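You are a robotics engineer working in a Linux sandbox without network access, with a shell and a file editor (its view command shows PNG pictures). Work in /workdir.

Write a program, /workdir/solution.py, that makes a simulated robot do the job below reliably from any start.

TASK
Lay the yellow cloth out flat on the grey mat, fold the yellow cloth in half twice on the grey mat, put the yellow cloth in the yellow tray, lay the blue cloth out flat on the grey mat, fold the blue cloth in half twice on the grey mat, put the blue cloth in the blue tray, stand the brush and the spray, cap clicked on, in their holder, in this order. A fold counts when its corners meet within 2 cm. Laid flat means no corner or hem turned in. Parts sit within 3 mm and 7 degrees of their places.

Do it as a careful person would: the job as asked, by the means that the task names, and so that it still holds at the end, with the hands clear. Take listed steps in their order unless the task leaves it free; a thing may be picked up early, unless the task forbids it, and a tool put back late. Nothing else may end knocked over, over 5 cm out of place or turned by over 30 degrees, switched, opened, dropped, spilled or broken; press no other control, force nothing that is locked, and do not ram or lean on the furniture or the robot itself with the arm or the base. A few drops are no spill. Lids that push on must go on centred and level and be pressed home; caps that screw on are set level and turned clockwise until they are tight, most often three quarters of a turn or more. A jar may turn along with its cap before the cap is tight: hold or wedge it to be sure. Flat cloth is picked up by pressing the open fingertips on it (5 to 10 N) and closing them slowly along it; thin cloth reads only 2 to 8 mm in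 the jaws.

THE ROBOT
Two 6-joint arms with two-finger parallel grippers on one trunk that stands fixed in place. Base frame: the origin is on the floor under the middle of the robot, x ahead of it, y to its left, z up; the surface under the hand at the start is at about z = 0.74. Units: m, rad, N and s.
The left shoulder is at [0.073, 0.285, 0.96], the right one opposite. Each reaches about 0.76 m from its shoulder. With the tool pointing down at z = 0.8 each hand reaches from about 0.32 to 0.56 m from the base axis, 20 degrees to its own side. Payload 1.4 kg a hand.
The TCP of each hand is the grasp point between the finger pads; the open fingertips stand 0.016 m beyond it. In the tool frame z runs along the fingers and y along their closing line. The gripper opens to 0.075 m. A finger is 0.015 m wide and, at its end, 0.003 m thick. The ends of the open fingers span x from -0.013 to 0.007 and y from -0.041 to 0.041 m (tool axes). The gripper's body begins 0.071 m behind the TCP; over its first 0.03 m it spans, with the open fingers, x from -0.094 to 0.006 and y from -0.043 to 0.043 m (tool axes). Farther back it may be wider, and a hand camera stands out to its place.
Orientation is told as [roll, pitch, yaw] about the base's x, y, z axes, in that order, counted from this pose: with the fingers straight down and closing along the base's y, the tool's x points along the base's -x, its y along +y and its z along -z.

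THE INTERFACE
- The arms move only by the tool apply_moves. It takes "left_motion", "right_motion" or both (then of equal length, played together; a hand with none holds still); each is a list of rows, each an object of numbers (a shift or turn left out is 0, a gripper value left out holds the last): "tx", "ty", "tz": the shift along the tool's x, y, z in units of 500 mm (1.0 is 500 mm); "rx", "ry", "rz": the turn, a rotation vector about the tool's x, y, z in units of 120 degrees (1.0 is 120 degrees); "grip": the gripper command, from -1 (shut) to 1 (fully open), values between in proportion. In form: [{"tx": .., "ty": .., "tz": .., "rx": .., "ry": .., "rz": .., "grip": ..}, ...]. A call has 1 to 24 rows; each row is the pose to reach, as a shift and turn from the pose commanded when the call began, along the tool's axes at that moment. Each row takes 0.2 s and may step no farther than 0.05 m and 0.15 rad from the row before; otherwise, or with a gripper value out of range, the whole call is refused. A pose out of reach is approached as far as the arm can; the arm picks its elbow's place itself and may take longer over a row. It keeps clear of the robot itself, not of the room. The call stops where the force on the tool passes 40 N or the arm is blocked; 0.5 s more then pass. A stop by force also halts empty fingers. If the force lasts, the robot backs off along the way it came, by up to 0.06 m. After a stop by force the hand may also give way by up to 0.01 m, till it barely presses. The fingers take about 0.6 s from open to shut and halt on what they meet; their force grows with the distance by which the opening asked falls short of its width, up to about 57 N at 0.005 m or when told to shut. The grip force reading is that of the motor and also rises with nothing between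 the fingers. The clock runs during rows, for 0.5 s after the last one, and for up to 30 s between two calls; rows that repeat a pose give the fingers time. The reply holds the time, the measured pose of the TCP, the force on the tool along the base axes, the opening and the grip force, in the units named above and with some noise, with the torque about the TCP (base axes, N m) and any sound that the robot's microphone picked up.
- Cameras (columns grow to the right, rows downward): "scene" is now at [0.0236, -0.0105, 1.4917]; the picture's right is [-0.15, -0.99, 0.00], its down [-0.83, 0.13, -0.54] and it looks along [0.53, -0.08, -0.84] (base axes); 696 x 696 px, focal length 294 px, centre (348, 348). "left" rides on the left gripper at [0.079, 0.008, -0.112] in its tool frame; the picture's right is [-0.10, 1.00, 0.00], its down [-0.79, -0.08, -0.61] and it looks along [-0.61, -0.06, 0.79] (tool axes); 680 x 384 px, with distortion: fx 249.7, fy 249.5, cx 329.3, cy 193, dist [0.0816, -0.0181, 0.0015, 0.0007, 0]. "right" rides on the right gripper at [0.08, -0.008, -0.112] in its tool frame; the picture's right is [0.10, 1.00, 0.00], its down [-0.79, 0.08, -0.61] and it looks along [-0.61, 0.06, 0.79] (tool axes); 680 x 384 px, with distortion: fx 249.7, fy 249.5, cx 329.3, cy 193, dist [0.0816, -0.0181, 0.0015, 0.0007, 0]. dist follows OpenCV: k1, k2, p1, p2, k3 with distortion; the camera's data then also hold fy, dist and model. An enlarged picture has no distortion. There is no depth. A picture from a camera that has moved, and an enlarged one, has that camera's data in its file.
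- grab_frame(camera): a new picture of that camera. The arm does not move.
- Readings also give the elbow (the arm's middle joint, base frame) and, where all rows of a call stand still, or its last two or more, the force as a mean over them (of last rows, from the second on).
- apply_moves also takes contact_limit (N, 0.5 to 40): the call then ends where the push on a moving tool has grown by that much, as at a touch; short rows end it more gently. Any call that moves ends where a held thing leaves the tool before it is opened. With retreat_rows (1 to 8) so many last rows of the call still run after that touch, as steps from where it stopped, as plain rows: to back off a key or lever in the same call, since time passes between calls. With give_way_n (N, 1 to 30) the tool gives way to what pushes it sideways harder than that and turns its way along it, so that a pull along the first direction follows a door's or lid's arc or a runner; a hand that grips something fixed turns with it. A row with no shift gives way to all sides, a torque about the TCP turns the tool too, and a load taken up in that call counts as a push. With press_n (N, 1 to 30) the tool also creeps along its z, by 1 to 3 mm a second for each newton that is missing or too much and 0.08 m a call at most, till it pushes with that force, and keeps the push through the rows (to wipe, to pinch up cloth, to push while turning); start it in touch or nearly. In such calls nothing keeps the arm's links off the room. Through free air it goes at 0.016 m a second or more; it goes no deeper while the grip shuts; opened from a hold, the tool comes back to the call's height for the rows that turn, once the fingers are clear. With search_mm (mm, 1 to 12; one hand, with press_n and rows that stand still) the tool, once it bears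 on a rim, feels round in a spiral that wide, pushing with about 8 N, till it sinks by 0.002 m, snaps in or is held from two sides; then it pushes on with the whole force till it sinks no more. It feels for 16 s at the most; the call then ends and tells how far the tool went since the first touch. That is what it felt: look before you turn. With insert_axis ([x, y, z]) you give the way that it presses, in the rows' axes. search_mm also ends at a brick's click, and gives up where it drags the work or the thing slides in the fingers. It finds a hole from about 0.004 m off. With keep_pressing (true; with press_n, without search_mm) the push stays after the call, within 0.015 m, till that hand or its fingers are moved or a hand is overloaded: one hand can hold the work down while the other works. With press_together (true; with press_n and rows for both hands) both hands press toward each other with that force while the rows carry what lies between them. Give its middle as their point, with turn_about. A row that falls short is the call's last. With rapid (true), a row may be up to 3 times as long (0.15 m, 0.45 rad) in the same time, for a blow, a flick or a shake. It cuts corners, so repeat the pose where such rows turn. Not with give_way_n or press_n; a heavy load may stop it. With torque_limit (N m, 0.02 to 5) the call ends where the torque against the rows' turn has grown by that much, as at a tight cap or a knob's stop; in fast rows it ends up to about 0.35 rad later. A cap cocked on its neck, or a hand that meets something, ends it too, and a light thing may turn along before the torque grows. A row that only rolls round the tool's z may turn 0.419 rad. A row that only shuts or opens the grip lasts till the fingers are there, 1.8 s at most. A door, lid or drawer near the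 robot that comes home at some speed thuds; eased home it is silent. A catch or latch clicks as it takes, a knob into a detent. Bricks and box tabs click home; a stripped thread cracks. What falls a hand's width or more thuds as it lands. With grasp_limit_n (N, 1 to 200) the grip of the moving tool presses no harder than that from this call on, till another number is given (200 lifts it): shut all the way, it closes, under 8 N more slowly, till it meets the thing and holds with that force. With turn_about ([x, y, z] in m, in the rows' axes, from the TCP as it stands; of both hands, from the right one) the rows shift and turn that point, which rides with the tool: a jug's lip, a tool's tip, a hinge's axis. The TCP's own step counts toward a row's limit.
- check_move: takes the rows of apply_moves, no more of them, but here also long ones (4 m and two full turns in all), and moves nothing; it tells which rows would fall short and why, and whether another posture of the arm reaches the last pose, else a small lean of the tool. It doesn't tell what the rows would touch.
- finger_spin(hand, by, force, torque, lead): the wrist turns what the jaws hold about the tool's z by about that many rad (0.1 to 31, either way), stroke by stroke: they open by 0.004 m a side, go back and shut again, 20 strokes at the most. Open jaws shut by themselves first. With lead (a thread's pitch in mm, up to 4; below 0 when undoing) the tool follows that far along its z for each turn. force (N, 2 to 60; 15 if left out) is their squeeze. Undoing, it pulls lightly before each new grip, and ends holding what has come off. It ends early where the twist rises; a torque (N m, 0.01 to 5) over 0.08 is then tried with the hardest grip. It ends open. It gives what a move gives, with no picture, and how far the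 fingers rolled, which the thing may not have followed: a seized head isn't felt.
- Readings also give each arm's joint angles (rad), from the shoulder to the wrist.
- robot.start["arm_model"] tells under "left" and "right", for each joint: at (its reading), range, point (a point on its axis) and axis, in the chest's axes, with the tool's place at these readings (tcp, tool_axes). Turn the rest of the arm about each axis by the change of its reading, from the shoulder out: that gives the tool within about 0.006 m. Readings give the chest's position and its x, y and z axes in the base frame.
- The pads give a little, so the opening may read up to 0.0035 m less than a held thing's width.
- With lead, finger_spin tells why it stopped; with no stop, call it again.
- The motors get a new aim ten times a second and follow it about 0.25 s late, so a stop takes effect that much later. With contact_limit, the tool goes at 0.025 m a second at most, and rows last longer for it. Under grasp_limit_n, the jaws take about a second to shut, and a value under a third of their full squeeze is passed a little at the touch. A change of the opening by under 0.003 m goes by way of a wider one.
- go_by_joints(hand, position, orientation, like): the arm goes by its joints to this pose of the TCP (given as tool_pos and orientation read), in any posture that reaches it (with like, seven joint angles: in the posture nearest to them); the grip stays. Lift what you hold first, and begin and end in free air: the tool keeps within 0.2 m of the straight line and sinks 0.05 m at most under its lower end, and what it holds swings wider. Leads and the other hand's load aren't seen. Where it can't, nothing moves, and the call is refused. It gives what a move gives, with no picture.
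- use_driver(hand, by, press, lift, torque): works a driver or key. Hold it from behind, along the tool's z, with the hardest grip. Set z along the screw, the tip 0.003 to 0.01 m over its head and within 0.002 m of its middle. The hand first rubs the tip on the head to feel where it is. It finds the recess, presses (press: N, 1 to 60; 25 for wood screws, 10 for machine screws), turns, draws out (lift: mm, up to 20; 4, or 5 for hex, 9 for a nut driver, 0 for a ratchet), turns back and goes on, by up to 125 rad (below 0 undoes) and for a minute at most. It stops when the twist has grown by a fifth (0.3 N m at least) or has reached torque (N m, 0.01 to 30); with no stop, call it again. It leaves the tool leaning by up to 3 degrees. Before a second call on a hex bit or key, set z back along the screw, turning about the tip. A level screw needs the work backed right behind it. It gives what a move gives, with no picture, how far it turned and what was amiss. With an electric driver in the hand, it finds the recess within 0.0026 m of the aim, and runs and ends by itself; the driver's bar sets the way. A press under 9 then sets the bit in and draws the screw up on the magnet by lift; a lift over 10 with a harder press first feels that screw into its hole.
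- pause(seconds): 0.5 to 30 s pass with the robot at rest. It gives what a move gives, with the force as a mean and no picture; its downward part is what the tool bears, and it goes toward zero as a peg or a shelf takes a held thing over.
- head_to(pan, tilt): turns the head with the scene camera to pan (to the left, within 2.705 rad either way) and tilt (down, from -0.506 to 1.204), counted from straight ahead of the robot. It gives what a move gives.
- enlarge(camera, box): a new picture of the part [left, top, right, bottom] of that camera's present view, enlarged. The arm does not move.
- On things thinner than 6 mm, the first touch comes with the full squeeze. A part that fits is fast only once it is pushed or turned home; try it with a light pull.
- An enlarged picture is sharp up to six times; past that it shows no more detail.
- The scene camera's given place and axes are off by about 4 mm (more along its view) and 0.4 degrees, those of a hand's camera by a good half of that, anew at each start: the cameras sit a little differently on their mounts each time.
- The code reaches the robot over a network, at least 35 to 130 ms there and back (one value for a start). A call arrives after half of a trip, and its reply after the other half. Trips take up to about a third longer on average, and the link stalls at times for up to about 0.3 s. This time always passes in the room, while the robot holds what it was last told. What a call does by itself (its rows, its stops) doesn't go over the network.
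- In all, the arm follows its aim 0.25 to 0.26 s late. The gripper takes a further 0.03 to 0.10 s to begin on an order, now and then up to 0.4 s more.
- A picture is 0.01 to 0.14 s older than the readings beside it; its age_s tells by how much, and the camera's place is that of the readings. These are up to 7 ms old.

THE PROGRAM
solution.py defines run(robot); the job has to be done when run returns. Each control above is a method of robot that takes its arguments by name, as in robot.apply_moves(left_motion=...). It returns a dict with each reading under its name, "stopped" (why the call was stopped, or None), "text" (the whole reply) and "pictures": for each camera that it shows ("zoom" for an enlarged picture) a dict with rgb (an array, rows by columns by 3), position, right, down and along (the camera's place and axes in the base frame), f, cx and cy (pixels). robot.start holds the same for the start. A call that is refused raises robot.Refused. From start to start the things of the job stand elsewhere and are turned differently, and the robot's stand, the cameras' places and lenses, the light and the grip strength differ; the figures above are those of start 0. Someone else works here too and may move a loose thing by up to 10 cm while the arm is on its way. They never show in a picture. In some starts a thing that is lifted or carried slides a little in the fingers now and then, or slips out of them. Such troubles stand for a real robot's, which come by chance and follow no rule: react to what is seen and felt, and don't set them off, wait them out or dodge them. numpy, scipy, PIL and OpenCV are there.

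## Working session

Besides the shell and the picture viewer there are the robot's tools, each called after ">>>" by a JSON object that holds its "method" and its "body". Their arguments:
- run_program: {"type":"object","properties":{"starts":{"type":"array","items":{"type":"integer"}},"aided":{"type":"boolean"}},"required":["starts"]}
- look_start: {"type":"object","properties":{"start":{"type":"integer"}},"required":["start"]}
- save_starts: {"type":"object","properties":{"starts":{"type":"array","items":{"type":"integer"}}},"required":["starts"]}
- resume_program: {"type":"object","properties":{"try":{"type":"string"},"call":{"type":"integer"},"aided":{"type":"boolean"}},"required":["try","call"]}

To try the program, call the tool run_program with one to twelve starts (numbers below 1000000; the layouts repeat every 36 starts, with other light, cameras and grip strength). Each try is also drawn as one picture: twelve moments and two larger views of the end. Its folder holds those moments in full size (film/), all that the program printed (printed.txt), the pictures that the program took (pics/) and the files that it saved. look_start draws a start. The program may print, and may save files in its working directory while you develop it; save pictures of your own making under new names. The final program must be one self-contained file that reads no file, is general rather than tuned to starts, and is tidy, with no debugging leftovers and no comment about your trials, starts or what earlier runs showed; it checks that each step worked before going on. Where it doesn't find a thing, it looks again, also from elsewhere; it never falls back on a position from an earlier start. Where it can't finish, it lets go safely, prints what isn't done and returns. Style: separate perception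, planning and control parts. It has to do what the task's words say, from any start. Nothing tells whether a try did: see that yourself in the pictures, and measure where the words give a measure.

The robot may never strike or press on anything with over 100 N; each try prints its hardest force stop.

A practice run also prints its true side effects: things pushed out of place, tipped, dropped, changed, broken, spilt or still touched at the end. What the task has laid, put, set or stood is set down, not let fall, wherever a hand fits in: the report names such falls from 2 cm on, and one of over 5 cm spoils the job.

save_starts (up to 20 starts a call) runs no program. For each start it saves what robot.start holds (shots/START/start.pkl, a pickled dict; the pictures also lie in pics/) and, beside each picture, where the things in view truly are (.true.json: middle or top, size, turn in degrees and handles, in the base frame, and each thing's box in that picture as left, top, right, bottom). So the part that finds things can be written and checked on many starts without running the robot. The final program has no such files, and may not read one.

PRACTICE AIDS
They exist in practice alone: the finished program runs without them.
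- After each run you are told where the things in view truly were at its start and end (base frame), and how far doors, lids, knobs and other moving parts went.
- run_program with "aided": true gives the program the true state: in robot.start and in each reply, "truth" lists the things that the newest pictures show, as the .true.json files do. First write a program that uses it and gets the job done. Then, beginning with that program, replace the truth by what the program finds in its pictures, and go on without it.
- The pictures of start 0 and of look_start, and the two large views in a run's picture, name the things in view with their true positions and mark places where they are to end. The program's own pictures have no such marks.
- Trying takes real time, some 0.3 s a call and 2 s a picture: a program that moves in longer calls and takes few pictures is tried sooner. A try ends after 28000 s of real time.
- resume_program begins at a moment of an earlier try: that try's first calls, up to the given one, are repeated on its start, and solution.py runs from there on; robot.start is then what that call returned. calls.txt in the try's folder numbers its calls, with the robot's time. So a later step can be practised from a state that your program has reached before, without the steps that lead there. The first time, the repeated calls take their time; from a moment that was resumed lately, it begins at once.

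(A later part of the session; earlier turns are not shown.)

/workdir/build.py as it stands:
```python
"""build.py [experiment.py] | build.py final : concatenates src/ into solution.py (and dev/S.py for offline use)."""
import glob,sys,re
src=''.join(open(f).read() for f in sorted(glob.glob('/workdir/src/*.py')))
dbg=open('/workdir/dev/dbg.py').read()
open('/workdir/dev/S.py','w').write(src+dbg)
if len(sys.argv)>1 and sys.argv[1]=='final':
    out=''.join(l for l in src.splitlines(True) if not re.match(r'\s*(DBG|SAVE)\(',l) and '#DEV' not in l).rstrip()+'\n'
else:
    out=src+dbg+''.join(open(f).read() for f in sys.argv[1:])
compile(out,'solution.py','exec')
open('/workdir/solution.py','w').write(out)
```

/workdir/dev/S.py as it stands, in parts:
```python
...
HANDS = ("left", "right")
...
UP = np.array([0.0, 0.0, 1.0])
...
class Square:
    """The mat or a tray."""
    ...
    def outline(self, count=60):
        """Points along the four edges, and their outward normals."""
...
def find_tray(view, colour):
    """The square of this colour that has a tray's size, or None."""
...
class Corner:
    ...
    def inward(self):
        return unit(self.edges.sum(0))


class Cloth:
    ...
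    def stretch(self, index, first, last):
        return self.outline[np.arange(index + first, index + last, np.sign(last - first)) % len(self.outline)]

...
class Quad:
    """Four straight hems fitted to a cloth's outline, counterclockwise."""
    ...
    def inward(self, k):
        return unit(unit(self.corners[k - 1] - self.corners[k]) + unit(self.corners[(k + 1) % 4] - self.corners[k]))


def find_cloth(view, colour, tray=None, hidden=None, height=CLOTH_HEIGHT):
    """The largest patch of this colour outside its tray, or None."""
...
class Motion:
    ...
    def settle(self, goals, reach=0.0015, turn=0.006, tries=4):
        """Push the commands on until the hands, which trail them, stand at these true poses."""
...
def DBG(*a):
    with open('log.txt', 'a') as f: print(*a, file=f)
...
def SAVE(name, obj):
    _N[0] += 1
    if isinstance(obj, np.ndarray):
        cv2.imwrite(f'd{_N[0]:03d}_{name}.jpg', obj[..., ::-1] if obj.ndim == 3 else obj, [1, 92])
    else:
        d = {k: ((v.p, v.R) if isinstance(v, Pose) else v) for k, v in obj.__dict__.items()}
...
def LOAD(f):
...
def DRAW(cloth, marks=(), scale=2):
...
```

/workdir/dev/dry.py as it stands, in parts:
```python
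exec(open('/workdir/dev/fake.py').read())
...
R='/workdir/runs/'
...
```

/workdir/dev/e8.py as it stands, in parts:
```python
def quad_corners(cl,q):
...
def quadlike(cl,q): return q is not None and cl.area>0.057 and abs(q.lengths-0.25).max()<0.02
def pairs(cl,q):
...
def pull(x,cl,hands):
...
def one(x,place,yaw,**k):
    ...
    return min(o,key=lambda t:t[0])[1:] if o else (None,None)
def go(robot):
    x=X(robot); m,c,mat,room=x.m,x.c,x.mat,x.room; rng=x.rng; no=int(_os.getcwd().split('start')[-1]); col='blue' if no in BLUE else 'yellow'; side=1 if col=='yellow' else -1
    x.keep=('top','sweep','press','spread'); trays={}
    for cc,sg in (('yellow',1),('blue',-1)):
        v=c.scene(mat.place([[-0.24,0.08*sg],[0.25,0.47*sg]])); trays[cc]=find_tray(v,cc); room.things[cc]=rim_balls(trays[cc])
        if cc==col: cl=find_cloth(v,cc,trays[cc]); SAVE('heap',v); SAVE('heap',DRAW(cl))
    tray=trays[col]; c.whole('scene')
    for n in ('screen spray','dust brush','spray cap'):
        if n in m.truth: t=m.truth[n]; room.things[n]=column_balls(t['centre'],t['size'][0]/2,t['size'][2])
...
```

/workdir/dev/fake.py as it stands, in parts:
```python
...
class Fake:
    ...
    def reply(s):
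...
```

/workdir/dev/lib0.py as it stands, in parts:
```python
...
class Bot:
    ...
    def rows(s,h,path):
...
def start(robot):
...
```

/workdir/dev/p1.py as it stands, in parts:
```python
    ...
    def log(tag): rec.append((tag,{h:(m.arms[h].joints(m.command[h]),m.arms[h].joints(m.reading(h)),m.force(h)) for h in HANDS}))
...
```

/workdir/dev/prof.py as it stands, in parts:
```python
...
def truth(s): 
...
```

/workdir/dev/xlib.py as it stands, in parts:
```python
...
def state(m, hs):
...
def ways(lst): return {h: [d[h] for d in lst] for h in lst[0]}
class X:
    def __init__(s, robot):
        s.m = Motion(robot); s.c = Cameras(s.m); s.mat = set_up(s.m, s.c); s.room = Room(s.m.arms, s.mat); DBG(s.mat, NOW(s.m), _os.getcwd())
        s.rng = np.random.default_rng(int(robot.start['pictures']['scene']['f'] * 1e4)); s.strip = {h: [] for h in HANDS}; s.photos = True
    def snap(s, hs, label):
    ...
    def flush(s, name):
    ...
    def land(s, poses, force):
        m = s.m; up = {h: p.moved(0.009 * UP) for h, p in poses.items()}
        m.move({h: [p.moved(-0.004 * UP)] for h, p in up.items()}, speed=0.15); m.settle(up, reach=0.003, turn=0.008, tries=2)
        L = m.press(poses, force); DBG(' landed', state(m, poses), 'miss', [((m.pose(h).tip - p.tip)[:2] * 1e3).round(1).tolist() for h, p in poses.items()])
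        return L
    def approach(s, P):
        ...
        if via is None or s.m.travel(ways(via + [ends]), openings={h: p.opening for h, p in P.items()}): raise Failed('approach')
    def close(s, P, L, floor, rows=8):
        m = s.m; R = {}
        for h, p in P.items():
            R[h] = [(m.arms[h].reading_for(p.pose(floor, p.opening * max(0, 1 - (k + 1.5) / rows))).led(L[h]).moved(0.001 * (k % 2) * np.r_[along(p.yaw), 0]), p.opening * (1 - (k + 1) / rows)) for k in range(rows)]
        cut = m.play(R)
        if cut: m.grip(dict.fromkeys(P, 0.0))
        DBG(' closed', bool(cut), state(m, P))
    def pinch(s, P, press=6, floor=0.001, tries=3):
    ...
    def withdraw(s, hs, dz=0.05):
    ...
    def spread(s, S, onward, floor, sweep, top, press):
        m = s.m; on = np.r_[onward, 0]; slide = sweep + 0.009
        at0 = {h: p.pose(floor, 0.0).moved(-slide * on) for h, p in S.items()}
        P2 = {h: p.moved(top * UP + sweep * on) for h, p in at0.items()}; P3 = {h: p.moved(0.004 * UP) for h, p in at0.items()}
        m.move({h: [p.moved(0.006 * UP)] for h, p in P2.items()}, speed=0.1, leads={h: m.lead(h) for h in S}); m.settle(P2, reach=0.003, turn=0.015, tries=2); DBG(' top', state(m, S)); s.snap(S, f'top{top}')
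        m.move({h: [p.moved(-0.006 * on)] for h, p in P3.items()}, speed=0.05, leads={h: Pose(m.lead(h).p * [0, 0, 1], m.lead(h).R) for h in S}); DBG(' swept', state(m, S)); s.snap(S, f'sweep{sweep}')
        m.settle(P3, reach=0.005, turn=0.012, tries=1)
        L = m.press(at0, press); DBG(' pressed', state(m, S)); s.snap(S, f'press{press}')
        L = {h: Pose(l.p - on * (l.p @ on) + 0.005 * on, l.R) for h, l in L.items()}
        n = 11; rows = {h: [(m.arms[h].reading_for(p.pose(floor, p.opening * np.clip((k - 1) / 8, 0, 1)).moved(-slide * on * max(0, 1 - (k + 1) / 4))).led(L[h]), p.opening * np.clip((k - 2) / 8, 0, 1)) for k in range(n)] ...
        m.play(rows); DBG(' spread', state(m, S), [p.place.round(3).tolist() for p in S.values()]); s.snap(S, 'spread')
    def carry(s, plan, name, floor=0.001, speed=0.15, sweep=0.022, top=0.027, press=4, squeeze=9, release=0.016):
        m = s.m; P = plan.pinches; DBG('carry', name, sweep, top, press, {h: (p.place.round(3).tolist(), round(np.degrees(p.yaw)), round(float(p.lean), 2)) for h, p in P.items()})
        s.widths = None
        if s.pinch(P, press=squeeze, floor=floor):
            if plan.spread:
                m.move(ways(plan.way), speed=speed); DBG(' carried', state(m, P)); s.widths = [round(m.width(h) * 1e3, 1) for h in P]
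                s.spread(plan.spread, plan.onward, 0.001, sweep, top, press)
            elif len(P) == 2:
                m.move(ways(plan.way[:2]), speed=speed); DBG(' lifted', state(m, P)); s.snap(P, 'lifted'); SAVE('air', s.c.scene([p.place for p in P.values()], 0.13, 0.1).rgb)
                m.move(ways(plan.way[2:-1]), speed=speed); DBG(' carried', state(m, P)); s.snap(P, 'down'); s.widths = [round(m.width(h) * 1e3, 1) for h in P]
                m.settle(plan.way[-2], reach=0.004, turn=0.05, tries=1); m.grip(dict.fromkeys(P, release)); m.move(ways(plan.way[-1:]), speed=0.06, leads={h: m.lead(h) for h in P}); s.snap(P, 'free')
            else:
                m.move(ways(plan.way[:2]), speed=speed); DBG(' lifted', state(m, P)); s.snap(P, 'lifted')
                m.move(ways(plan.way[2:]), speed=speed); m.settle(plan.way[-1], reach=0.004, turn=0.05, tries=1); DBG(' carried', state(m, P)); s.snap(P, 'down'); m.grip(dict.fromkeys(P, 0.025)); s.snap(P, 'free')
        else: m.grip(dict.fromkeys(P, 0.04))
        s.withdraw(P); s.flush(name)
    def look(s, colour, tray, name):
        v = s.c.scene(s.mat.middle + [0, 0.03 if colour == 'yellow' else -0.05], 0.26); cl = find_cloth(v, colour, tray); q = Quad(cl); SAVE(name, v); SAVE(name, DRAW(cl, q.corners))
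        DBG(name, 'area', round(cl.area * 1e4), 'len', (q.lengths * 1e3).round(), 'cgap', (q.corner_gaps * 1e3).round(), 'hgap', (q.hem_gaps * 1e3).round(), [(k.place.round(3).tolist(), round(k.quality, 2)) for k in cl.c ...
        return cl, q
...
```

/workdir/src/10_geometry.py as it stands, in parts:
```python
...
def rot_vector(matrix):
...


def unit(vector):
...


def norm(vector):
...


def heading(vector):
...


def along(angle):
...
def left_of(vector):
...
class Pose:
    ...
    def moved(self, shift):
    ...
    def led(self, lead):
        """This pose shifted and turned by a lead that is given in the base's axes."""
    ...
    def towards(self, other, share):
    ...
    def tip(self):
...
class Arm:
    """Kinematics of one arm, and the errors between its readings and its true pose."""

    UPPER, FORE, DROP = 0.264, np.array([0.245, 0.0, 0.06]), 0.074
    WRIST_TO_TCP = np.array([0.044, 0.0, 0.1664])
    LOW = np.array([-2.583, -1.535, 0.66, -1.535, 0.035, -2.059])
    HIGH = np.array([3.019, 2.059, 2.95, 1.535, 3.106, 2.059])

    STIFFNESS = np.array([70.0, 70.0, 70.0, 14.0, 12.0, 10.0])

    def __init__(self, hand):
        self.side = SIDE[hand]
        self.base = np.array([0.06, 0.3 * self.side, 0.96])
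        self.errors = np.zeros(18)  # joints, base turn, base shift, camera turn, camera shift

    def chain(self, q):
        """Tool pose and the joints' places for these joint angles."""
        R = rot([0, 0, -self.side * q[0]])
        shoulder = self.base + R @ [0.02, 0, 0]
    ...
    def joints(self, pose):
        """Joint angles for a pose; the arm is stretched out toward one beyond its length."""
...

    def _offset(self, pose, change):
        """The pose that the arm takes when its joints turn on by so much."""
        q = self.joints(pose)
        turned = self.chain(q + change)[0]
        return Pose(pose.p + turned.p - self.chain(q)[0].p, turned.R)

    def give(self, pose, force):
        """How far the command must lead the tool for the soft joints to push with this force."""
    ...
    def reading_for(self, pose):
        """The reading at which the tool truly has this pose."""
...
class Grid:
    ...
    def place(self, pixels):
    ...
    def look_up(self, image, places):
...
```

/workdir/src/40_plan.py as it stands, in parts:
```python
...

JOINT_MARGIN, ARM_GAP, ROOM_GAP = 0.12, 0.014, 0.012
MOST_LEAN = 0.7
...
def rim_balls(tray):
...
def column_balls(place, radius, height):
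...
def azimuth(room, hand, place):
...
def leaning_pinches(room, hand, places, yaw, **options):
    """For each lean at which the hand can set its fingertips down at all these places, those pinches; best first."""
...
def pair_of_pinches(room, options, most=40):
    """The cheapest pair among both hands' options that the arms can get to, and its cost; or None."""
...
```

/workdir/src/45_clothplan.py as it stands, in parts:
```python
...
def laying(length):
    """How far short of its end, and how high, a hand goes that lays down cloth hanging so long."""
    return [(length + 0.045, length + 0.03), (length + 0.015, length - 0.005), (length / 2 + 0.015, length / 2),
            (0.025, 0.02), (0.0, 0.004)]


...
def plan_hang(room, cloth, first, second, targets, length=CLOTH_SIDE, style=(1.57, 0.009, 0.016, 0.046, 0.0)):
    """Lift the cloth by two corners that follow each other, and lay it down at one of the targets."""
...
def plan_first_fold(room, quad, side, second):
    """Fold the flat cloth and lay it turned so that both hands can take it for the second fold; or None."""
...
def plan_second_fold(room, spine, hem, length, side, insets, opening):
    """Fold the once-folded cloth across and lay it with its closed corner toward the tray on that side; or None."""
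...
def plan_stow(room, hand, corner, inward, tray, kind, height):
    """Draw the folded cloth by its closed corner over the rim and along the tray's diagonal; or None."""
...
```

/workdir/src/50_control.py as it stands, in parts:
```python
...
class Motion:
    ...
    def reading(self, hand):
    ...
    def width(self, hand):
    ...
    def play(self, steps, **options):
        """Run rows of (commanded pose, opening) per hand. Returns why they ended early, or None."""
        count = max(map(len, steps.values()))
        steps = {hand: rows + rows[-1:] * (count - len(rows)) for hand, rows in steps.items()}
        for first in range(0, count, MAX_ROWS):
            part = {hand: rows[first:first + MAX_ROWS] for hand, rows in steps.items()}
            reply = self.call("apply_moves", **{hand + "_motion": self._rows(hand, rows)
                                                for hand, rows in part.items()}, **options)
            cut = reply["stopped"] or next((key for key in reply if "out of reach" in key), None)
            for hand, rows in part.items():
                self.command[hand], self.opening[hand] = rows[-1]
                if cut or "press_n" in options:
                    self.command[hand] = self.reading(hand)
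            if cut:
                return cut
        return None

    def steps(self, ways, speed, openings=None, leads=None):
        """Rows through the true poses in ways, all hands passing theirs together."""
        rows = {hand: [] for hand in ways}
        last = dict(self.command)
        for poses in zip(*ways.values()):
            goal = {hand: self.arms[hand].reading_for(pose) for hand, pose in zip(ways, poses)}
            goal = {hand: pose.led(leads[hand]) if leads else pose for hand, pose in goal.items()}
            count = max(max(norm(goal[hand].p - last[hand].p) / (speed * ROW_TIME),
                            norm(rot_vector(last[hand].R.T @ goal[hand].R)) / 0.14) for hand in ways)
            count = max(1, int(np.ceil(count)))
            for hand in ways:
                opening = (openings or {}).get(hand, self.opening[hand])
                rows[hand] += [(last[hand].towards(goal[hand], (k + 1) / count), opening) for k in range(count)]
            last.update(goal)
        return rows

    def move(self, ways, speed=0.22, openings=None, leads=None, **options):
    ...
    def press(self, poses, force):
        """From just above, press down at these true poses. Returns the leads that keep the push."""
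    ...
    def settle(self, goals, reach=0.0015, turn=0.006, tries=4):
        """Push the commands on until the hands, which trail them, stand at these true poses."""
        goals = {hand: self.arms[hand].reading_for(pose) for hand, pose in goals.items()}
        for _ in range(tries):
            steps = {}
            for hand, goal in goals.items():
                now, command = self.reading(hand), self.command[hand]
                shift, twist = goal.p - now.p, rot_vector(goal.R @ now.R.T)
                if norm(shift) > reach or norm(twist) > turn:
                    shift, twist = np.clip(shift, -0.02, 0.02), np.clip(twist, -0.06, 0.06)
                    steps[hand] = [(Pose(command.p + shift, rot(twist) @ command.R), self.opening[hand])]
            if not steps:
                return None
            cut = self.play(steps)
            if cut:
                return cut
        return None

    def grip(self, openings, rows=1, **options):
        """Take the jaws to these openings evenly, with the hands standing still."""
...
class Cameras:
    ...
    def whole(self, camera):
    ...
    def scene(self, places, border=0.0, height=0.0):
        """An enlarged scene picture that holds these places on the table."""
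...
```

```bash
cd /workdir && python3 - <<'E'
import re
p='src/10_geometry.py'; s=open(p).read()
s=s.replace('''    STIFFNESS = np.array([70.0, 70.0, 70.0, 14.0, 12.0, 10.0])
''','''    STIFFNESS = np.array([70.0, 70.0, 70.0, 14.0, 12.0, 10.0])
    LAG = np.array([0.0037, 0.011, 0.008, 0.005, 0.006, 0.0065])  # by which friction keeps a joint behind its aim
''')
s=s.replace('''    def _offset(self, pose, change):''','''    def within_reach(self, pose):
        return self.chain(np.clip(self.joints(pose), self.LOW + 0.01, self.HIGH - 0.01))[0]

    def overcoming(self, start, goal):
        """The command that takes the tool from start to goal against the joints' friction."""
        q = self.joints(goal)
        change = q - self.joints(goal.towards(start, min(1.0, 0.03 / (norm(goal.p - start.p) + 1e-6))))
        return self.chain(q + 0.75 * self.LAG * np.clip(change / 0.003, -1, 1))[0]

    def _offset(self, pose, change):''')
open(p,'w').write(s)
p='src/50_control.py'; s=open(p).read()
s=s.replace('''        steps = {hand: rows + rows[-1:] * (count - len(rows)) for hand, rows in steps.items()}
''','''        steps = {hand: [(self.arms[hand].within_reach(pose), opening)
                        for pose, opening in rows + rows[-1:] * (count - len(rows))] for hand, rows in steps.items()}
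''')
s=s.replace('''        last = dict(self.command)
        for poses in zip(*ways.values()):
            goal = {hand: self.arms[hand].reading_for(pose) for hand, pose in zip(ways, poses)}
            goal = {hand: pose.led(leads[hand]) if leads else pose for hand, pose in goal.items()}
''','''        last, passed = dict(self.command), {hand: self.reading(hand) for hand in ways}
        for poses in zip(*ways.values()):
            aims = {hand: self.arms[hand].reading_for(pose) for hand, pose in zip(ways, poses)}
            goal = {hand: aim.led(leads[hand]) if leads else self.arms[hand].overcoming(passed[hand], aim)
                    for hand, aim in aims.items()}
            passed = aims
''')
a=s.index('                now, command = self.reading(hand), self.command[hand]'); b=s.index('            if not steps:')
s=s[:a]+'''                arm, now = self.arms[hand], self.reading(hand)
                if norm(goal.tip - now.tip) > reach or norm(rot_vector(goal.R @ now.R.T)) > turn:
                    q, aimed = arm.joints(now), arm.joints(self.command[hand])
                    error = np.clip(arm.joints(goal) - q, -0.03, 0.03)
                    lead = np.sign(error) * np.clip(np.sign(error) * (aimed - q), 0.6 * arm.LAG, 3 * arm.LAG)
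                    aim = arm.chain(np.where(abs(error) > 0.0012, q + error + lead, aimed))[0]
                    count = 1 + int(max(norm(aim.p - self.command[hand].p) / 0.045, norm(arm.joints(aim) - aimed) / 0.08))
                    steps[hand] = [(self.command[hand].towards(aim, (k + 1) / count), self.opening[hand])
                                   for k in range(count)]
'''+s[b:]
open(p,'w').write(s)
p='src/40_plan.py'; s=open(p).read()
s=s.replace('0.12, 0.014, 0.012','0.12, 0.02, 0.012'); open(p,'w').write(s)
p='src/45_clothplan.py'; s=open(p).read()
s=s.replace('[(length + 0.045, length + 0.03),','[(length + 0.045, length + 0.04),'); open(p,'w').write(s)

p='dev/xlib.py'; s=open(p).read()
s=s.replace("s.photos = True","s.photos = True; s.final = 0.0; s.rows = 8; s.swing = False")
s=s.replace("def close(s, P, L, floor, rows=8):\n        m = s.m; R = {}","def close(s, P, L, floor):\n        m = s.m; R = {}; rows = s.rows")
s=s.replace("p.opening * (1 - (k + 1) / rows)) for k","s.final + (p.opening - s.final) * (1 - (k + 1) / rows)) for k")
s=s.replace("if cut: m.grip(dict.fromkeys(P, 0.0))","if cut: m.grip(dict.fromkeys(P, s.final))")
s=s.replace("p.opening * np.clip((k - 2) / 8, 0, 1)) for k","s.final + (p.opening - s.final) * np.clip((k - 2) / 8, 0, 1)) for k")
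s=s.replace("""                m.move(ways(plan.way), speed=speed); DBG(' carried', state(m, P)); s.widths""","""                rest = plan.way
                if len(P) == 2:
                    m.move(ways(plan.way[:4]), speed=speed); DBG(' hung', state(m, P)); rest = plan.way[4:]; pl = [m.pose(h).tip[:2] for h in P]
                    SAVE('air', s.c.scene(pl, 0.035, 0.10).rgb)
                    if s.swing:
                        on = np.r_[plan.onward, 0]; m.play({h: [(m.command[h].moved(a * on), m.opening[h]) for a in [0.035, 0.07, 0.035, 0] * 4 + [0] * 4] for h in P}); DBG(' swung', state(m, P))
                    else: m.play({h: [(m.command[h], m.opening[h])] * 12 for h in P})
                    SAVE('air_swung' if s.swing else 'air_still', s.c.scene(pl, 0.035, 0.10).rgb)
                m.move(ways(rest), speed=speed); DBG(' carried', state(m, P)); s.widths""")
s=s.replace("    def look(s, colour","""    def stretch(s, P, shifts, press):
        m = s.m; s.approach(P); poses = {h: p.pose(0.001) for h, p in P.items()}; L = s.land(poses, press); R = {}
        for h, p in poses.items():
            d = np.r_[shifts[h], 0]; end = p.moved(d); arm = m.arms[h]; a = m.command[h]
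            b = arm.overcoming(arm.reading_for(p), arm.reading_for(end)).led(arm.give(end, press * (0.8 * unit(d) - UP) - 2 * UP)) if norm(d) else a
            R[h] = [(a.towards(b, min(1, (k + 1) / 8)), 0.0) for k in range(9)]
        m.play(R); DBG(' slid', state(m, P), [((m.pose(h).tip - p.tip)[:2] * 1e3).round().tolist() for h, p in poses.items()], [(d * 1e3).round().tolist() for d in shifts.values()]); s.snap(P, 'slid')
        m.move({h: [m.pose(h).moved(0.012 * UP)] for h in P}, speed=0.1); s.withdraw(P, 0.04); s.flush('stretch')
    def look(s, colour""")
open(p,'w').write(s)
E
cat > dev/e9.py <<'E'
exec_placeholder
E
python3 - <<'E'
s=open('/workdir/dev/e8.py').read()
head=s[:s.index('def go(robot):')]
body='''def plan_stretch(room,cl,q,k):
    ends=[q.corners[k],q.corners[(k+2)%4]]; d=unit(ends[0]-ends[1]); missing=0.3536-norm(ends[0]-ends[1]); spots=[]
    for e,sg in zip(ends,(-1,1)):
        pts=e+np.outer(np.arange(0,0.06,0.001),sg*d); ok=cl.grid.look_up(cl.depth,pts)>0.010
        if not ok.any(): return None
        spots.append(pts[ok.argmax()])
    shifts=[d*(max(missing,0)*1.3+0.012),d*0]; order=(0,1) if spots[0][1]>spots[1][1] else (1,0); options={}
    for h,i in zip(HANDS,order):
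        o=[]
        for t in (0,-0.5,0.5,-1,1):
            yaw=azimuth(room,h,spots[i])+t; pl=spots[i]+0.004*along(yaw)
            o+=[(2*(p.lean-0.15)**2+0.2*abs(t),p) for p,_ in leaning_pinches(room,h,[pl,pl+shifts[i]],yaw,opening=0.0) if p.lean>0.05]
        options[h]=sorted(o,key=lambda t:t[0])
    pair=pair_of_pinches(room,options)
    return pair and (pair[1],{h:shifts[i] for h,i in zip(HANDS,order)},missing)
def go(robot):
    x=X(robot); m,c,mat,room=x.m,x.c,x.mat,x.room; rng=x.rng; no=int(_os.getcwd().split('start')[-1]); col='blue' if no in BLUE else 'yellow'; side=1 if col=='yellow' else -1
    x.keep=('closed','top','spread','slid'); trays={}; x.final=FINAL[no]*1e-3
    for cc,sg in (('yellow',1),('blue',-1)):
        v=c.scene(mat.place([[-0.24,0.08*sg],[0.25,0.47*sg]])); trays[cc]=find_tray(v,cc); room.things[cc]=rim_balls(trays[cc])
        if cc==col: cl=find_cloth(v,cc,trays[cc]); SAVE('heap',v); SAVE('heap',DRAW(cl))
    tray=trays[col]; c.whole('scene')
    for n in ('screen spray','dust brush','spray cap'):
        if n in m.truth: t=m.truth[n]; room.things[n]=column_balls(t['centre'],t['size'][0]/2,t['size'][2])
    room.things['holder']=np.vstack([column_balls(mat.place([dx,-0.43]),0.022,0.025) for dx in (-0.03,0,0.03)])
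    cy=np.clip(0,mat.middle[1]-0.025,mat.middle[1]+0.025); targets=[np.array([mat.middle[0]+dx,cy]) for dx in (-0.01,-0.025,-0.04,0.01,0.025)]
    q=None
    def gaps(cl,q,pl,pr):
        K=quad_corners(cl,q); i,j=(int(np.linalg.norm(q.corners-pp,axis=1).argmin()) for pp in (pl,pr)); return [f'{q.corner_gaps[n]*1e3:.0f}/{K[n].square:.1f}' for n in (i,j,(2*i-j)%4,(2*j-i)%4)]
    for k in range(9):
        if m.reply['time_s']>(165 if no in FOLD else 270): break
        if no in FOLD and k>1 and quadlike(cl,q) and cl.area>0.059: break
        tail=float(rng.choice([0.008,0.013])); sweep=float(rng.choice([0.012,0.02])); top=tail+0.009; plans=[]; t0=_time.time(); x.swing=bool(rng.random()<0.65)
        if norm(cl.middle-mat.middle)<0.17:
            for sc,a,b,L in pairs(cl,q):
                p=plan_hang(room,cl,a,b,targets,L,(1.57,0.009,tail,0.044,0.0))
                if p: plans.append((p[0]-4*sc,p[1],a,b,L))
        DBG('plan time',round(_time.time()-t0,1))
        if not plans:
            p=pull(x,cl,HANDS)
            if not p: DBG('no plan'); return
            x.carry(p,'drag',sweep=0.018,top=0.022); DBG('RES drag final',x.final,'w',x.widths); cl,q=x.look(col,tray,'dragged'); continue
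        _,p,a,b,L=min(plans,key=lambda p:p[0]); DBG('pair',a.place,b.place,round(a.quality,2),round(b.quality,2),round(L,3))
        before=gaps(cl,q,p.pinches['left'].place,p.pinches['right'].place); a0=cl.area
        SAVE('plan',DRAW(cl,[pp.place+sg*pp.opening/2*left_of(along(pp.yaw)) for pp in p.pinches.values() for sg in (-1,1)]))
        x.carry(p,'hang',speed=0.18,sweep=sweep,top=round(top,3)); cl,q=x.look(col,tray,'laid'); ends=[p.spread[h].place for h in HANDS]
        DBG('RES',col,'final',x.final,'tail',tail,'sweep',sweep,'swing',int(x.swing),'way',int(p.onward[0]),'area',round(a0*1e4),round(cl.area*1e4),'before',*before,'after',*gaps(cl,q,*ends),'hem',int(q.hem_gaps.max()*1e3),'w',x.widths)
        for e in ends:
            if cl.area<0.052 or cl.area>0.0615: break
            st=plan_stretch(room,cl,q,int(np.linalg.norm(q.corners-e,axis=1).argmin()))
            if not st or st[2]<0.006: DBG('no stretch',st and st[2]); continue
            a0=cl.area; press=float(rng.choice([3,6])); x.stretch(st[0],st[1],press); cl,q=x.look(col,tray,'stretched')
            DBG('RES stretch press',press,'missing',round(st[2]*1e3),'area',round(a0*1e4),round(cl.area*1e4),'after',*gaps(cl,q,*ends),'hem',int(q.hem_gaps.max()*1e3))
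    if no not in FOLD: return
    opening,squeeze,final=FOLD[no]; x.keep=''
    t0=_time.time(); p=plan_first_fold(room,q,side,((0.008,0.008),opening)); DBG('plan time',round(_time.time()-t0,1),p and p.onward)
    x.carry(p,'fold1',speed=0.12); u=p.onward; cl,q=x.look(col,tray,'fold1')
    x.keep='trial'; x.rows=12
    for share,(op,sq,fin,edge) in zip((0.2,0.8),TRIALS[no]):
        k=int((q.midpoints@u).argmin()); a,b=q.corners[k],q.corners[(k+1)%4]; d=left_of(unit(b-a)); e=a+share*(b-a); e=cl.outline[np.linalg.norm(cl.outline-e,axis=1).argmin()]; x.final=fin*1e-3
        if edge:
            for half in (1,-1):
                yaw=heading(d)+half*np.pi/2; an=np.sign(left_of(along(yaw))@d); h,p=one(x,e+(edge-op/2)*d,yaw,opening=op,anchor=an,roll=-an*0.06)
                if h: break
        else: h,p=one(x,e+0.014*d,heading(d),opening=op)
        DBG('layers',op,sq,fin,edge,h,p)
        if not h: continue
        if x.pinch({h:p},press=sq,floor=0.002,tries=1):
            x.snap([h],f'trial{op} {sq} {fin}'); w0=m.width(h); m.move({h:[p.pose(0.045,0.0)]},speed=0.08); DBG('RES layers',op,sq,fin,edge,'w',w0,state(m,[h])); x.snap([h],'trial up'); SAVE('trial',c.scene(e,0.1).rgb); m.move({h:[p.pose(0.006,0.0)]},speed=0.08)
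            L=m.press({h:p.pose(0.002,0.0)},6); m.play({h:[(m.arms[h].reading_for(p.pose(0.002,op*(j+1)/6)).led(L[h]),op*(j+1)/6) for j in range(6)]})
        else: m.grip({h:op})
        x.withdraw([h]); x.flush('layers')
    x.keep=''; cl,q=x.look(col,tray,'trials'); k=int((q.midpoints@u).argmax()); x.final=final*1e-3
    p=plan_second_fold(room,q.midpoints[k],q.midpoints[(k+2)%4],0.25,side,(0.008,0.010),opening); DBG('fold2',p and p.onward)
    holder=min(HANDS,key=lambda h:norm(p.pinches[h].place-q.midpoints[k])); closed=p.way[-1][holder].tip[:2]
    x.carry(p,'fold2',speed=0.1,floor=0.002,squeeze=squeeze,release=0.02); cl,q=x.look(col,tray,'fold2')
    k=int(np.linalg.norm(q.corners-closed,axis=1).argmin()); d=q.inward(k); tip=cl.outline[(cl.outline@d).argmin()]; h='left' if side>0 else 'right'
    p=plan_stow(room,h,tip,d,tray,(0,0.012,0.04,0.06),0.05); DBG('stow',bool(p))
    x.carry(p,'stow',speed=0.1,floor=0.003); v=c.scene(tray.middle,0.12); SAVE('tray',v.rgb)
BLUE=(1,4,24)
FINAL={6:3,7:2,12:3,15:2,2:3,0:2,1:2,4:3,24:2,3:3,8:4,9:2}
FOLD={6:(0.075,8,4),7:(0.075,14,4),12:(0.06,14,3),15:(0.075,8,0),2:(0.06,20,4),0:(0.075,14,3)}
TRIALS={6:((0.075,15,4,0),(0.04,6,4,0.03)),7:((0.06,8,4,0),(0.05,22,4,0)),12:((0.075,8,4,0),(0.04,6,3,0.02)),15:((0.06,15,4,0),(0.075,4,4,0)),2:((0.075,8,0,0),(0.05,6,4,0.04)),0:((0.075,22,4,0),(0.05,15,3,0))}
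'''
open('/workdir/dev/e9.py','w').write(head+body)
E
python3 build.py dev/xlib.py dev/e9.py && (timeout 500 python3 dev/dry.py 290 6 | tail -22 & timeout 200 python3 dev/dry.py 291 3 | tail -12; wait)
```

```text
layers 0.075 15 4 0 right Pinch(place=array([ 0.4058, -0.1105]), yaw=1.5615872985397627, lean=np.float64(0.09999999999999987), opening=0.075, anchor=0.0, roll=0.0)
RES layers 0.075 15 4 0 w 0.004000000000000001 r [ 0.409 -0.11 ] z=49.5 tilt=-0.7 w=4.0 g=0 F=[0. 0. 0.] t=203.8 #126
layers 0.04 6 4 0.03 right Pinch(place=array([ 0.4792, -0.1163]), yaw=-0.009209028255134033, lean=np.float64(0.09999999999999987), opening=0.04, anchor=np.float64(1.0), roll=np.float64(-0.06))
RES layers 0.04 6 4 0.03 w 0.004000000000000001 r [ 0.481 -0.095] z=50.1 tilt=-3.2 w=4.0 g=0 F=[0. 0. 0.] t=221.6 #138
trials area 327 len [124. 254. 131. 268.] cgap [ 5.  1.  2. 21.] hgap [ 2.  6. 16.  3.] [([0.51, 0.122], np.float32(0.64)), ([0.401, 0.139], np.float32(0.18)), ([0.373, 0.123], np.float32(0.35)), ([0.
fold2 [1. 0.]
carry fold2 0.022 0.027 4 {'left': ([0.434, 0.126], -88, 0.1), 'right': ([0.442, -0.116], 92, 0.1)}
 lifted l [0.436 0.127] z=116.7 tilt=0.5 w=4.0 g=0 F=[0. 0. 0.] | r [ 0.444 -0.117] z=116.8 tilt=-0.5 w=4.0 g=0 F=[0. 0. 0.] t=240.0 #150
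Traceback (most recent call last):
  File "/workdir/solution.py", line 1425, in run
    try: go(robot)
         ~~^^^^^^^
  File "/workdir/solution.py", line 1541, in go
    x.carry(p,'fold2',speed=0.1,floor=0.002,squeeze=squeeze,release=0.02); cl,q=x.look(col,tray,'fold2')
                                                                                ~~~~~~^^^^^^^^^^^^^^^^^^
  File "/workdir/solution.py", line 1414, in look
    v = s.c.scene(s.mat.middle + [0, 0.03 if colour == 'yellow' else -0.05], 0.26); cl = find_cloth(v, colour, tray); q = Quad(cl); SAVE(name, v); SAVE(name, DRAW(cl, q.corners))
  File "/workdir/dev/dry.py", line 6, in <lambda>
    S.set_up=lambda m,c:(setattr(m,'truth',{}),S.Square(np.array([0.433,0.01]),0))[1]; S.Cameras.scene=lambda *a:next(views); S.Cameras.whole=lambda *a:None; S.X.snap=lambda *a:None
                                                                                                                 ~~~~^^^^^^^
StopIteration

carry hang 0.02 0.017 4 {'left': ([0.341, 0.124], -95, 0.1), 'right': ([0.327, -0.106], 85, 0.1)}
 hung l [0.596 0.117] z=235.1 tilt=26.0 w=3.0 g=0 F=[0. 0. 0.] | r [ 0.596 -0.117] z=235.0 tilt=-25.9 w=3.0 g=0 F=[0. 0. 0.] t=203.5 #131
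 swung l [0.596 0.117] z=235.1 tilt=26.0 w=3.0 g=0 F=[0. 0. 0.] | r [ 0.596 -0.117] z=235.0 tilt=-25.9 w=3.0 g=0 F=[0. 0. 0.] t=208.0 #132
laid area 327 len [124. 254. 131. 268.] cgap [ 5.  1.  2. 21.] hgap [ 2.  6. 16.  3.] [([0.51, 0.122], np.float32(0.64)), ([0.401, 0.139], np.float32(0.18)), ([0.373, 0.123], np.float32(0.35)), ([0.38
RES yellow final 0.003 tail 0.008 sweep 0.02 swing 1 way -1 area 622 327 before 1/1.0 10/0.3 4/0.8 4/0.8 after 21/0.0 5/0.4 2/0.8 1/1.0 hem 16 w [3.0, 3.0]
plan time 2.0
pair [ 0.5069 -0.126 ] [0.5104 0.1222] 0.94 0.64 0.25
carry hang 0.012 0.022 4 {'left': ([0.474, 0.121], -102, 0.1), 'right': ([0.471, -0.119], 93, 0.1)}
 hung l [0.252 0.116] z=233.1 tilt=0.4 w=3.0 g=0 F=[0. 0. 0.] | r [ 0.252 -0.116] z=233.1 tilt=-0.4 w=3.0 g=0 F=[0. 0. 0.] t=232.7 #149
 swung l [0.252 0.116] z=233.1 tilt=0.4 w=3.0 g=0 F=[0. 0. 0.] | r [ 0.252 -0.116] z=233.1 tilt=-0.4 w=3.0 g=0 F=[0. 0. 0.] t=237.2 #150
laid area 327 len [124. 254. 131. 268.] cgap [ 5.  1.  2. 21.] hgap [ 2.  6. 16.  3.] [([0.51, 0.122], np.float32(0.64)), ([0.401, 0.139], np.float32(0.18)), ([0.373, 0.123], np.float32(0.35)), ([0.38
RES yellow final 0.003 tail 0.013 sweep 0.012 swing 1 way 1 area 327 327 before 2/0.8 1/1.0 21/0.0 5/0.4 after 2/0.8 1/1.0 21/0.0 5/0.4 hem 16 w [3.0, 3.0]
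```

```bash
cd /workdir && python3 - <<'E'
p='dev/xlib.py'; s=open(p).read()
s=s.replace("p.moved(0.009 * UP) for h, p in poses.items()}\n        m.move({h: [p.moved(-0.004 * UP)] for h, p in up.items()}, speed=0.15); m.settle(up, reach=0.003,","p.moved(0.008 * UP) for h, p in poses.items()}\n        m.move({h: [p] for h, p in up.items()}, speed=0.15); m.settle(up, reach=0.002,")
open(p,'w').write(s)
E
python3 build.py dev/xlib.py dev/e9.py && grep -h "^laid" runs/019_start*/log.txt | cut -c1-90 | head -20; ls runs/019_start6/*.pk; cat > /tmp/t.py <<'E'
import sys; sys.argv=['x','290']
exec(open('/workdir/dev/fake.py').read())
os.makedirs('/tmp/dry_start1',exist_ok=True); os.chdir('/tmp/dry_start1'); os.system('rm -f log.txt')
S.set_up=lambda m,c:S.Square(np.array([0.433,0.01]),0); S.X.snap=lambda *a:None
x=S.X(Fake())
for f in sorted(glob.glob('/workdir/runs/019_start*/d*_laid.pk'))[:8]:
    cl=S.find_cloth(S.LOAD(f),'yellow')
    if cl is None or not 0.052<cl.area<0.0615: continue
    q=S.Quad(cl); x.mat.middle=q.middle
    for k in (0,1):
        st=S.plan_stretch(x.room,cl,q,k); print(f,cl.area,st and (st[2],[(p.place,round(p.yaw,2),round(p.lean,2)) for p in st[0].values()]))
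        if st: x.stretch(st[0],st[1],4)
os.system('tail -4 log.txt')
E
timeout 300 python3 /tmp/t.py
```

```text
laid area 469 len [254. 198. 253. 176.] cgap [8. 6. 9. 0.] hgap [7. 6. 2. 1.] [([0.494, 0.
laid area 485 len [247. 195. 262. 190.] cgap [5. 7. 8. 2.] hgap [6. 2. 3. 3.] [([0.558, 0.
laid area 519 len [253. 225. 257. 187.] cgap [1. 7. 4. 2.] hgap [2. 3. 2. 2.] [([0.486, 0.
laid area 556 len [254. 202. 254. 240.] cgap [4. 4. 7. 8.] hgap [2. 2. 7. 2.] [([0.555, 0.
laid area 571 len [258. 226. 252. 222.] cgap [4. 2. 7. 2.] hgap [17.  6.  4.  7.] [([0.541
laid area 574 len [251. 203. 258. 266.] cgap [ 1.  7. 21. 10.] hgap [ 3.  7. 23.  1.] [([0
laid area 615 len [236. 250. 254. 256.] cgap [9. 4. 4. 1.] hgap [6. 5. 6. 2.] [([0.554, 0.
laid area 532 len [173. 253. 246. 266.] cgap [13.  2.  3.  4.] hgap [1. 3. 5. 3.] [([0.533
laid area 562 len [227. 254. 216. 252.] cgap [ 1.  5. 11.  3.] hgap [ 3. 16.  3.  2.] [([0
laid area 549 len [260. 237. 255. 196.] cgap [ 1. 11.  4.  5.] hgap [ 3. 11.  3.  5.] [([0
laid area 580 len [253. 246. 251. 219.] cgap [11.  1. 13.  1.] hgap [4. 4. 2. 9.] [([0.532
laid area 444 len [262. 114. 240. 260.] cgap [15. 16.  0. 16.] hgap [ 7. 10. 22.  8.] [([0
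laid area 536 len [254. 244. 183. 259.] cgap [23.  3.  0.  2.] hgap [11.  3.  5.  9.] [([0
laid area 581 len [237. 245. 230. 255.] cgap [14.  1.  3.  4.] hgap [3. 1. 8. 3.] [([0.558
laid area 590 len [255. 255. 228. 238.] cgap [ 7.  7.  1. 10.] hgap [ 5.  3.  9. 10.] [([0
laid area 533 len [238. 254. 192. 250.] cgap [10. 12.  5. 10.] hgap [6. 3. 3. 5.] [([0.375
laid area 581 len [254. 232. 240. 240.] cgap [ 4. 10.  0.  1.] hgap [ 6.  6.  1. 11.] [([0
laid area 614 len [251. 245. 253. 246.] cgap [14.  2.  1.  1.] hgap [11.  6.  1.  1.] [([0
laid area 386 len [228. 249. 228. 249.] cgap [ 18.  33. 117.   3.] hgap [25. 90. 90.  4.] 
laid area 429 len [184. 200. 244. 210.] cgap [ 5. 14. 12. 12.] hgap [ 9. 13.  3. 10.] [([0
runs/019_start6/d001_heap.pk
runs/019_start6/d004_dragged.pk
runs/019_start6/d009_laid.pk
runs/019_start6/d014_laid.pk
runs/019_start6/d019_laid.pk
runs/019_start6/d024_laid.pk
runs/019_start6/d029_laid.pk
 landed l [0.325 0.119] z=-5.9 tilt=-0.8 w=1.5 g=0 F=[0. 0. 0.] | r [ 0.524 -0.097] z=-16.2 tilt=0.0 w=1.5 g=0 F=[0. 0. 0.] t=31.5 #23 miss [[-7.3, 4.7], [-10.4, -4.6]]
 slid l [0.275 0.165] z=-9.5 tilt=-3.0 w=1.5 g=0 F=[0. 0. 0.] | r [ 0.524 -0.097] z=-16.2 tilt=0.0 w=1.5 g=0 F=[0. 0. 0.] t=33.8 #24 [[-57.0, 51.0], [-10.0, -5.0]] [[-27.0, 28.0], [-0.0, 0.0]]
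 landed l [0.524 0.133] z=-15.3 tilt=-0.0 w=1.5 g=0 F=[0. 0. 0.] | r [ 0.328 -0.117] z=-5.9 tilt=0.0 w=1.5 g=0 F=[0. 0. 0.] t=44.0 #32 miss [[-10.7, 3.9], [-5.3, -3.6]]
 slid l [0.524 0.133] z=-15.3 tilt=-0.0 w=1.5 g=0 F=[0. 0. 0.] | r [ 0.294 -0.152] z=-9.1 tilt=-0.5 w=1.5 g=0 F=[0. 0. 0.] t=46.3 #33 [[-11.0, 4.0], [-39.0, -39.0]] [[-0.0, -0.0], [-14.0, -17.0]]
/workdir/runs/019_start0/d024_laid.pk 0.05564449786322313 (0.03030717835426333, [(array([0.3247, 0.0575]), -1.73, np.float64(0.7)), (array([ 0.5485, -0.1098]), 0.37, np.float64(0.3))])
/workdir/runs/019_start0/d024_laid.pk 0.05564449786322313 (0.005132590389251734, [(array([0.5361, 0.1107]), -0.38, np.float64(0.2)), (array([ 0.379 , -0.1551]), 0.43, np.float64(0.2))])
/workdir/runs/019_start0/d029_laid.pk 0.05711639640861005 (0.020954792356491114, [(array([0.3323, 0.1145]), -1.09, np.float64(0.2)), (array([ 0.5347, -0.0921]), 0.41, np.float64(0.2))])
/workdir/runs/019_start0/d029_laid.pk 0.05711639640861005 (0.007461224651336695, [(array([0.5343, 0.1287]), -0.35, np.float64(0.2)), (array([ 0.3333, -0.1134]), 0.6, np.float64(0.1))])
```

```bash
cd /workdir && python3 - <<'E'
p='dev/e9.py'; s=open(p).read()
s=s.replace("shifts=[d*(max(missing,0)*1.3+0.012),d*0];","e1=min((q.corners[(k+j)%4]-ends[1] for j in (1,3)),key=lambda e:abs(norm(e)-0.25)); e1=unit(e1); ideal=ends[1]+0.25*(e1+left_of(e1)*np.sign(left_of(e1)@d))\n    shifts=[ideal-ends[0]+0.012*d,d*0];")
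s=s.replace("cl.area<0.052 or","cl.area<0.045 or").replace("rng.choice([3,6])","rng.choice([3,5])")
open(p,'w').write(s)
E
python3 build.py dev/xlib.py dev/e9.py && sed -i 's/0.052</0.045</' /tmp/t.py && timeout 300 python3 /tmp/t.py | cut -c1-250
```

```text
 landed l [0.321 0.121] z=-7.8 tilt=-1.7 w=1.5 g=0 F=[0. 0. 0.] | r [ 0.524 -0.097] z=-16.2 tilt=0.0 w=1.5 g=0 F=[0. 0. 0.] t=56.7 #41 miss [[-9.0, 7.4], [-10.4, -4.6]]
 slid l [0.257 0.142] z=-14.3 tilt=-7.1 w=1.5 g=0 F=[0. 0. 0.] | r [ 0.524 -0.097] z=-16.2 tilt=0.0 w=1.5 g=0 F=[0. 0. 0.] t=59.0 #42 [[-74.0, 28.0], [-10.0, -5.0]] [[-36.0, 10.0], [-0.0, 0.0]]
 landed l [0.524 0.133] z=-15.3 tilt=-0.0 w=1.5 g=0 F=[0. 0. 0.] | r [ 0.326 -0.115] z=-5.9 tilt=0.8 w=1.5 g=0 F=[0. 0. 0.] t=69.2 #50 miss [[-10.7, 3.9], [-5.8, -3.4]]
 slid l [0.524 0.133] z=-15.3 tilt=-0.0 w=1.5 g=0 F=[0. 0. 0.] | r [ 0.272 -0.12 ] z=-8.7 tilt=3.6 w=1.5 g=0 F=[0. 0. 0.] t=71.5 #51 [[-11.0, 4.0], [-59.0, -8.0]] [[-0.0, -0.0], [-32.0, 2.0]]
/workdir/runs/019_start0/d009_laid.pk 0.046899747118703615 None
/workdir/runs/019_start0/d009_laid.pk 0.046899747118703615 None
/workdir/runs/019_start0/d014_laid.pk 0.048461147225684634 (0.03784060940742495, [(array([0.3871, 0.0867]), -0.58, np.float64(0.1)), (array([ 0.5533, -0.1213]), 0.35, np.float64(0.3))])
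/workdir/runs/019_start0/d014_laid.pk 0.048461147225684634 (0.03143555388450625, [(array([0.552 , 0.1079]), -0.37, np.float64(0.3)), (array([ 0.3844, -0.1171]), 0.51, np.float64(0.1))])
/workdir/runs/019_start0/d019_laid.pk 0.05187258573108379 None
/workdir/runs/019_start0/d019_laid.pk 0.05187258573108379 None
/workdir/runs/019_start0/d024_laid.pk 0.05564449786322313 (0.03030717835426333, [(array([0.3283, 0.0588]), -0.73, np.float64(0.1)), (array([ 0.5485, -0.1098]), 0.37, np.float64(0.3))])
/workdir/runs/019_start0/d024_laid.pk 0.05564449786322313 (0.005132590389251734, [(array([0.5361, 0.1107]), -0.38, np.float64(0.2)), (array([ 0.379 , -0.1551]), 0.43, np.float64(0.1))])
/workdir/runs/019_start0/d029_laid.pk 0.05711639640861005 (0.020954792356491114, [(array([0.3304, 0.114 ]), -1.59, np.float64(0.7)), (array([ 0.5347, -0.0921]), 0.41, np.float64(0.2))])
/workdir/runs/019_start0/d029_laid.pk 0.05711639640861005 (0.007461224651336695, [(array([0.5343, 0.1287]), -0.35, np.float64(0.2)), (array([ 0.3318, -0.112 ]), 1.1, np.float64(0.1))])
```

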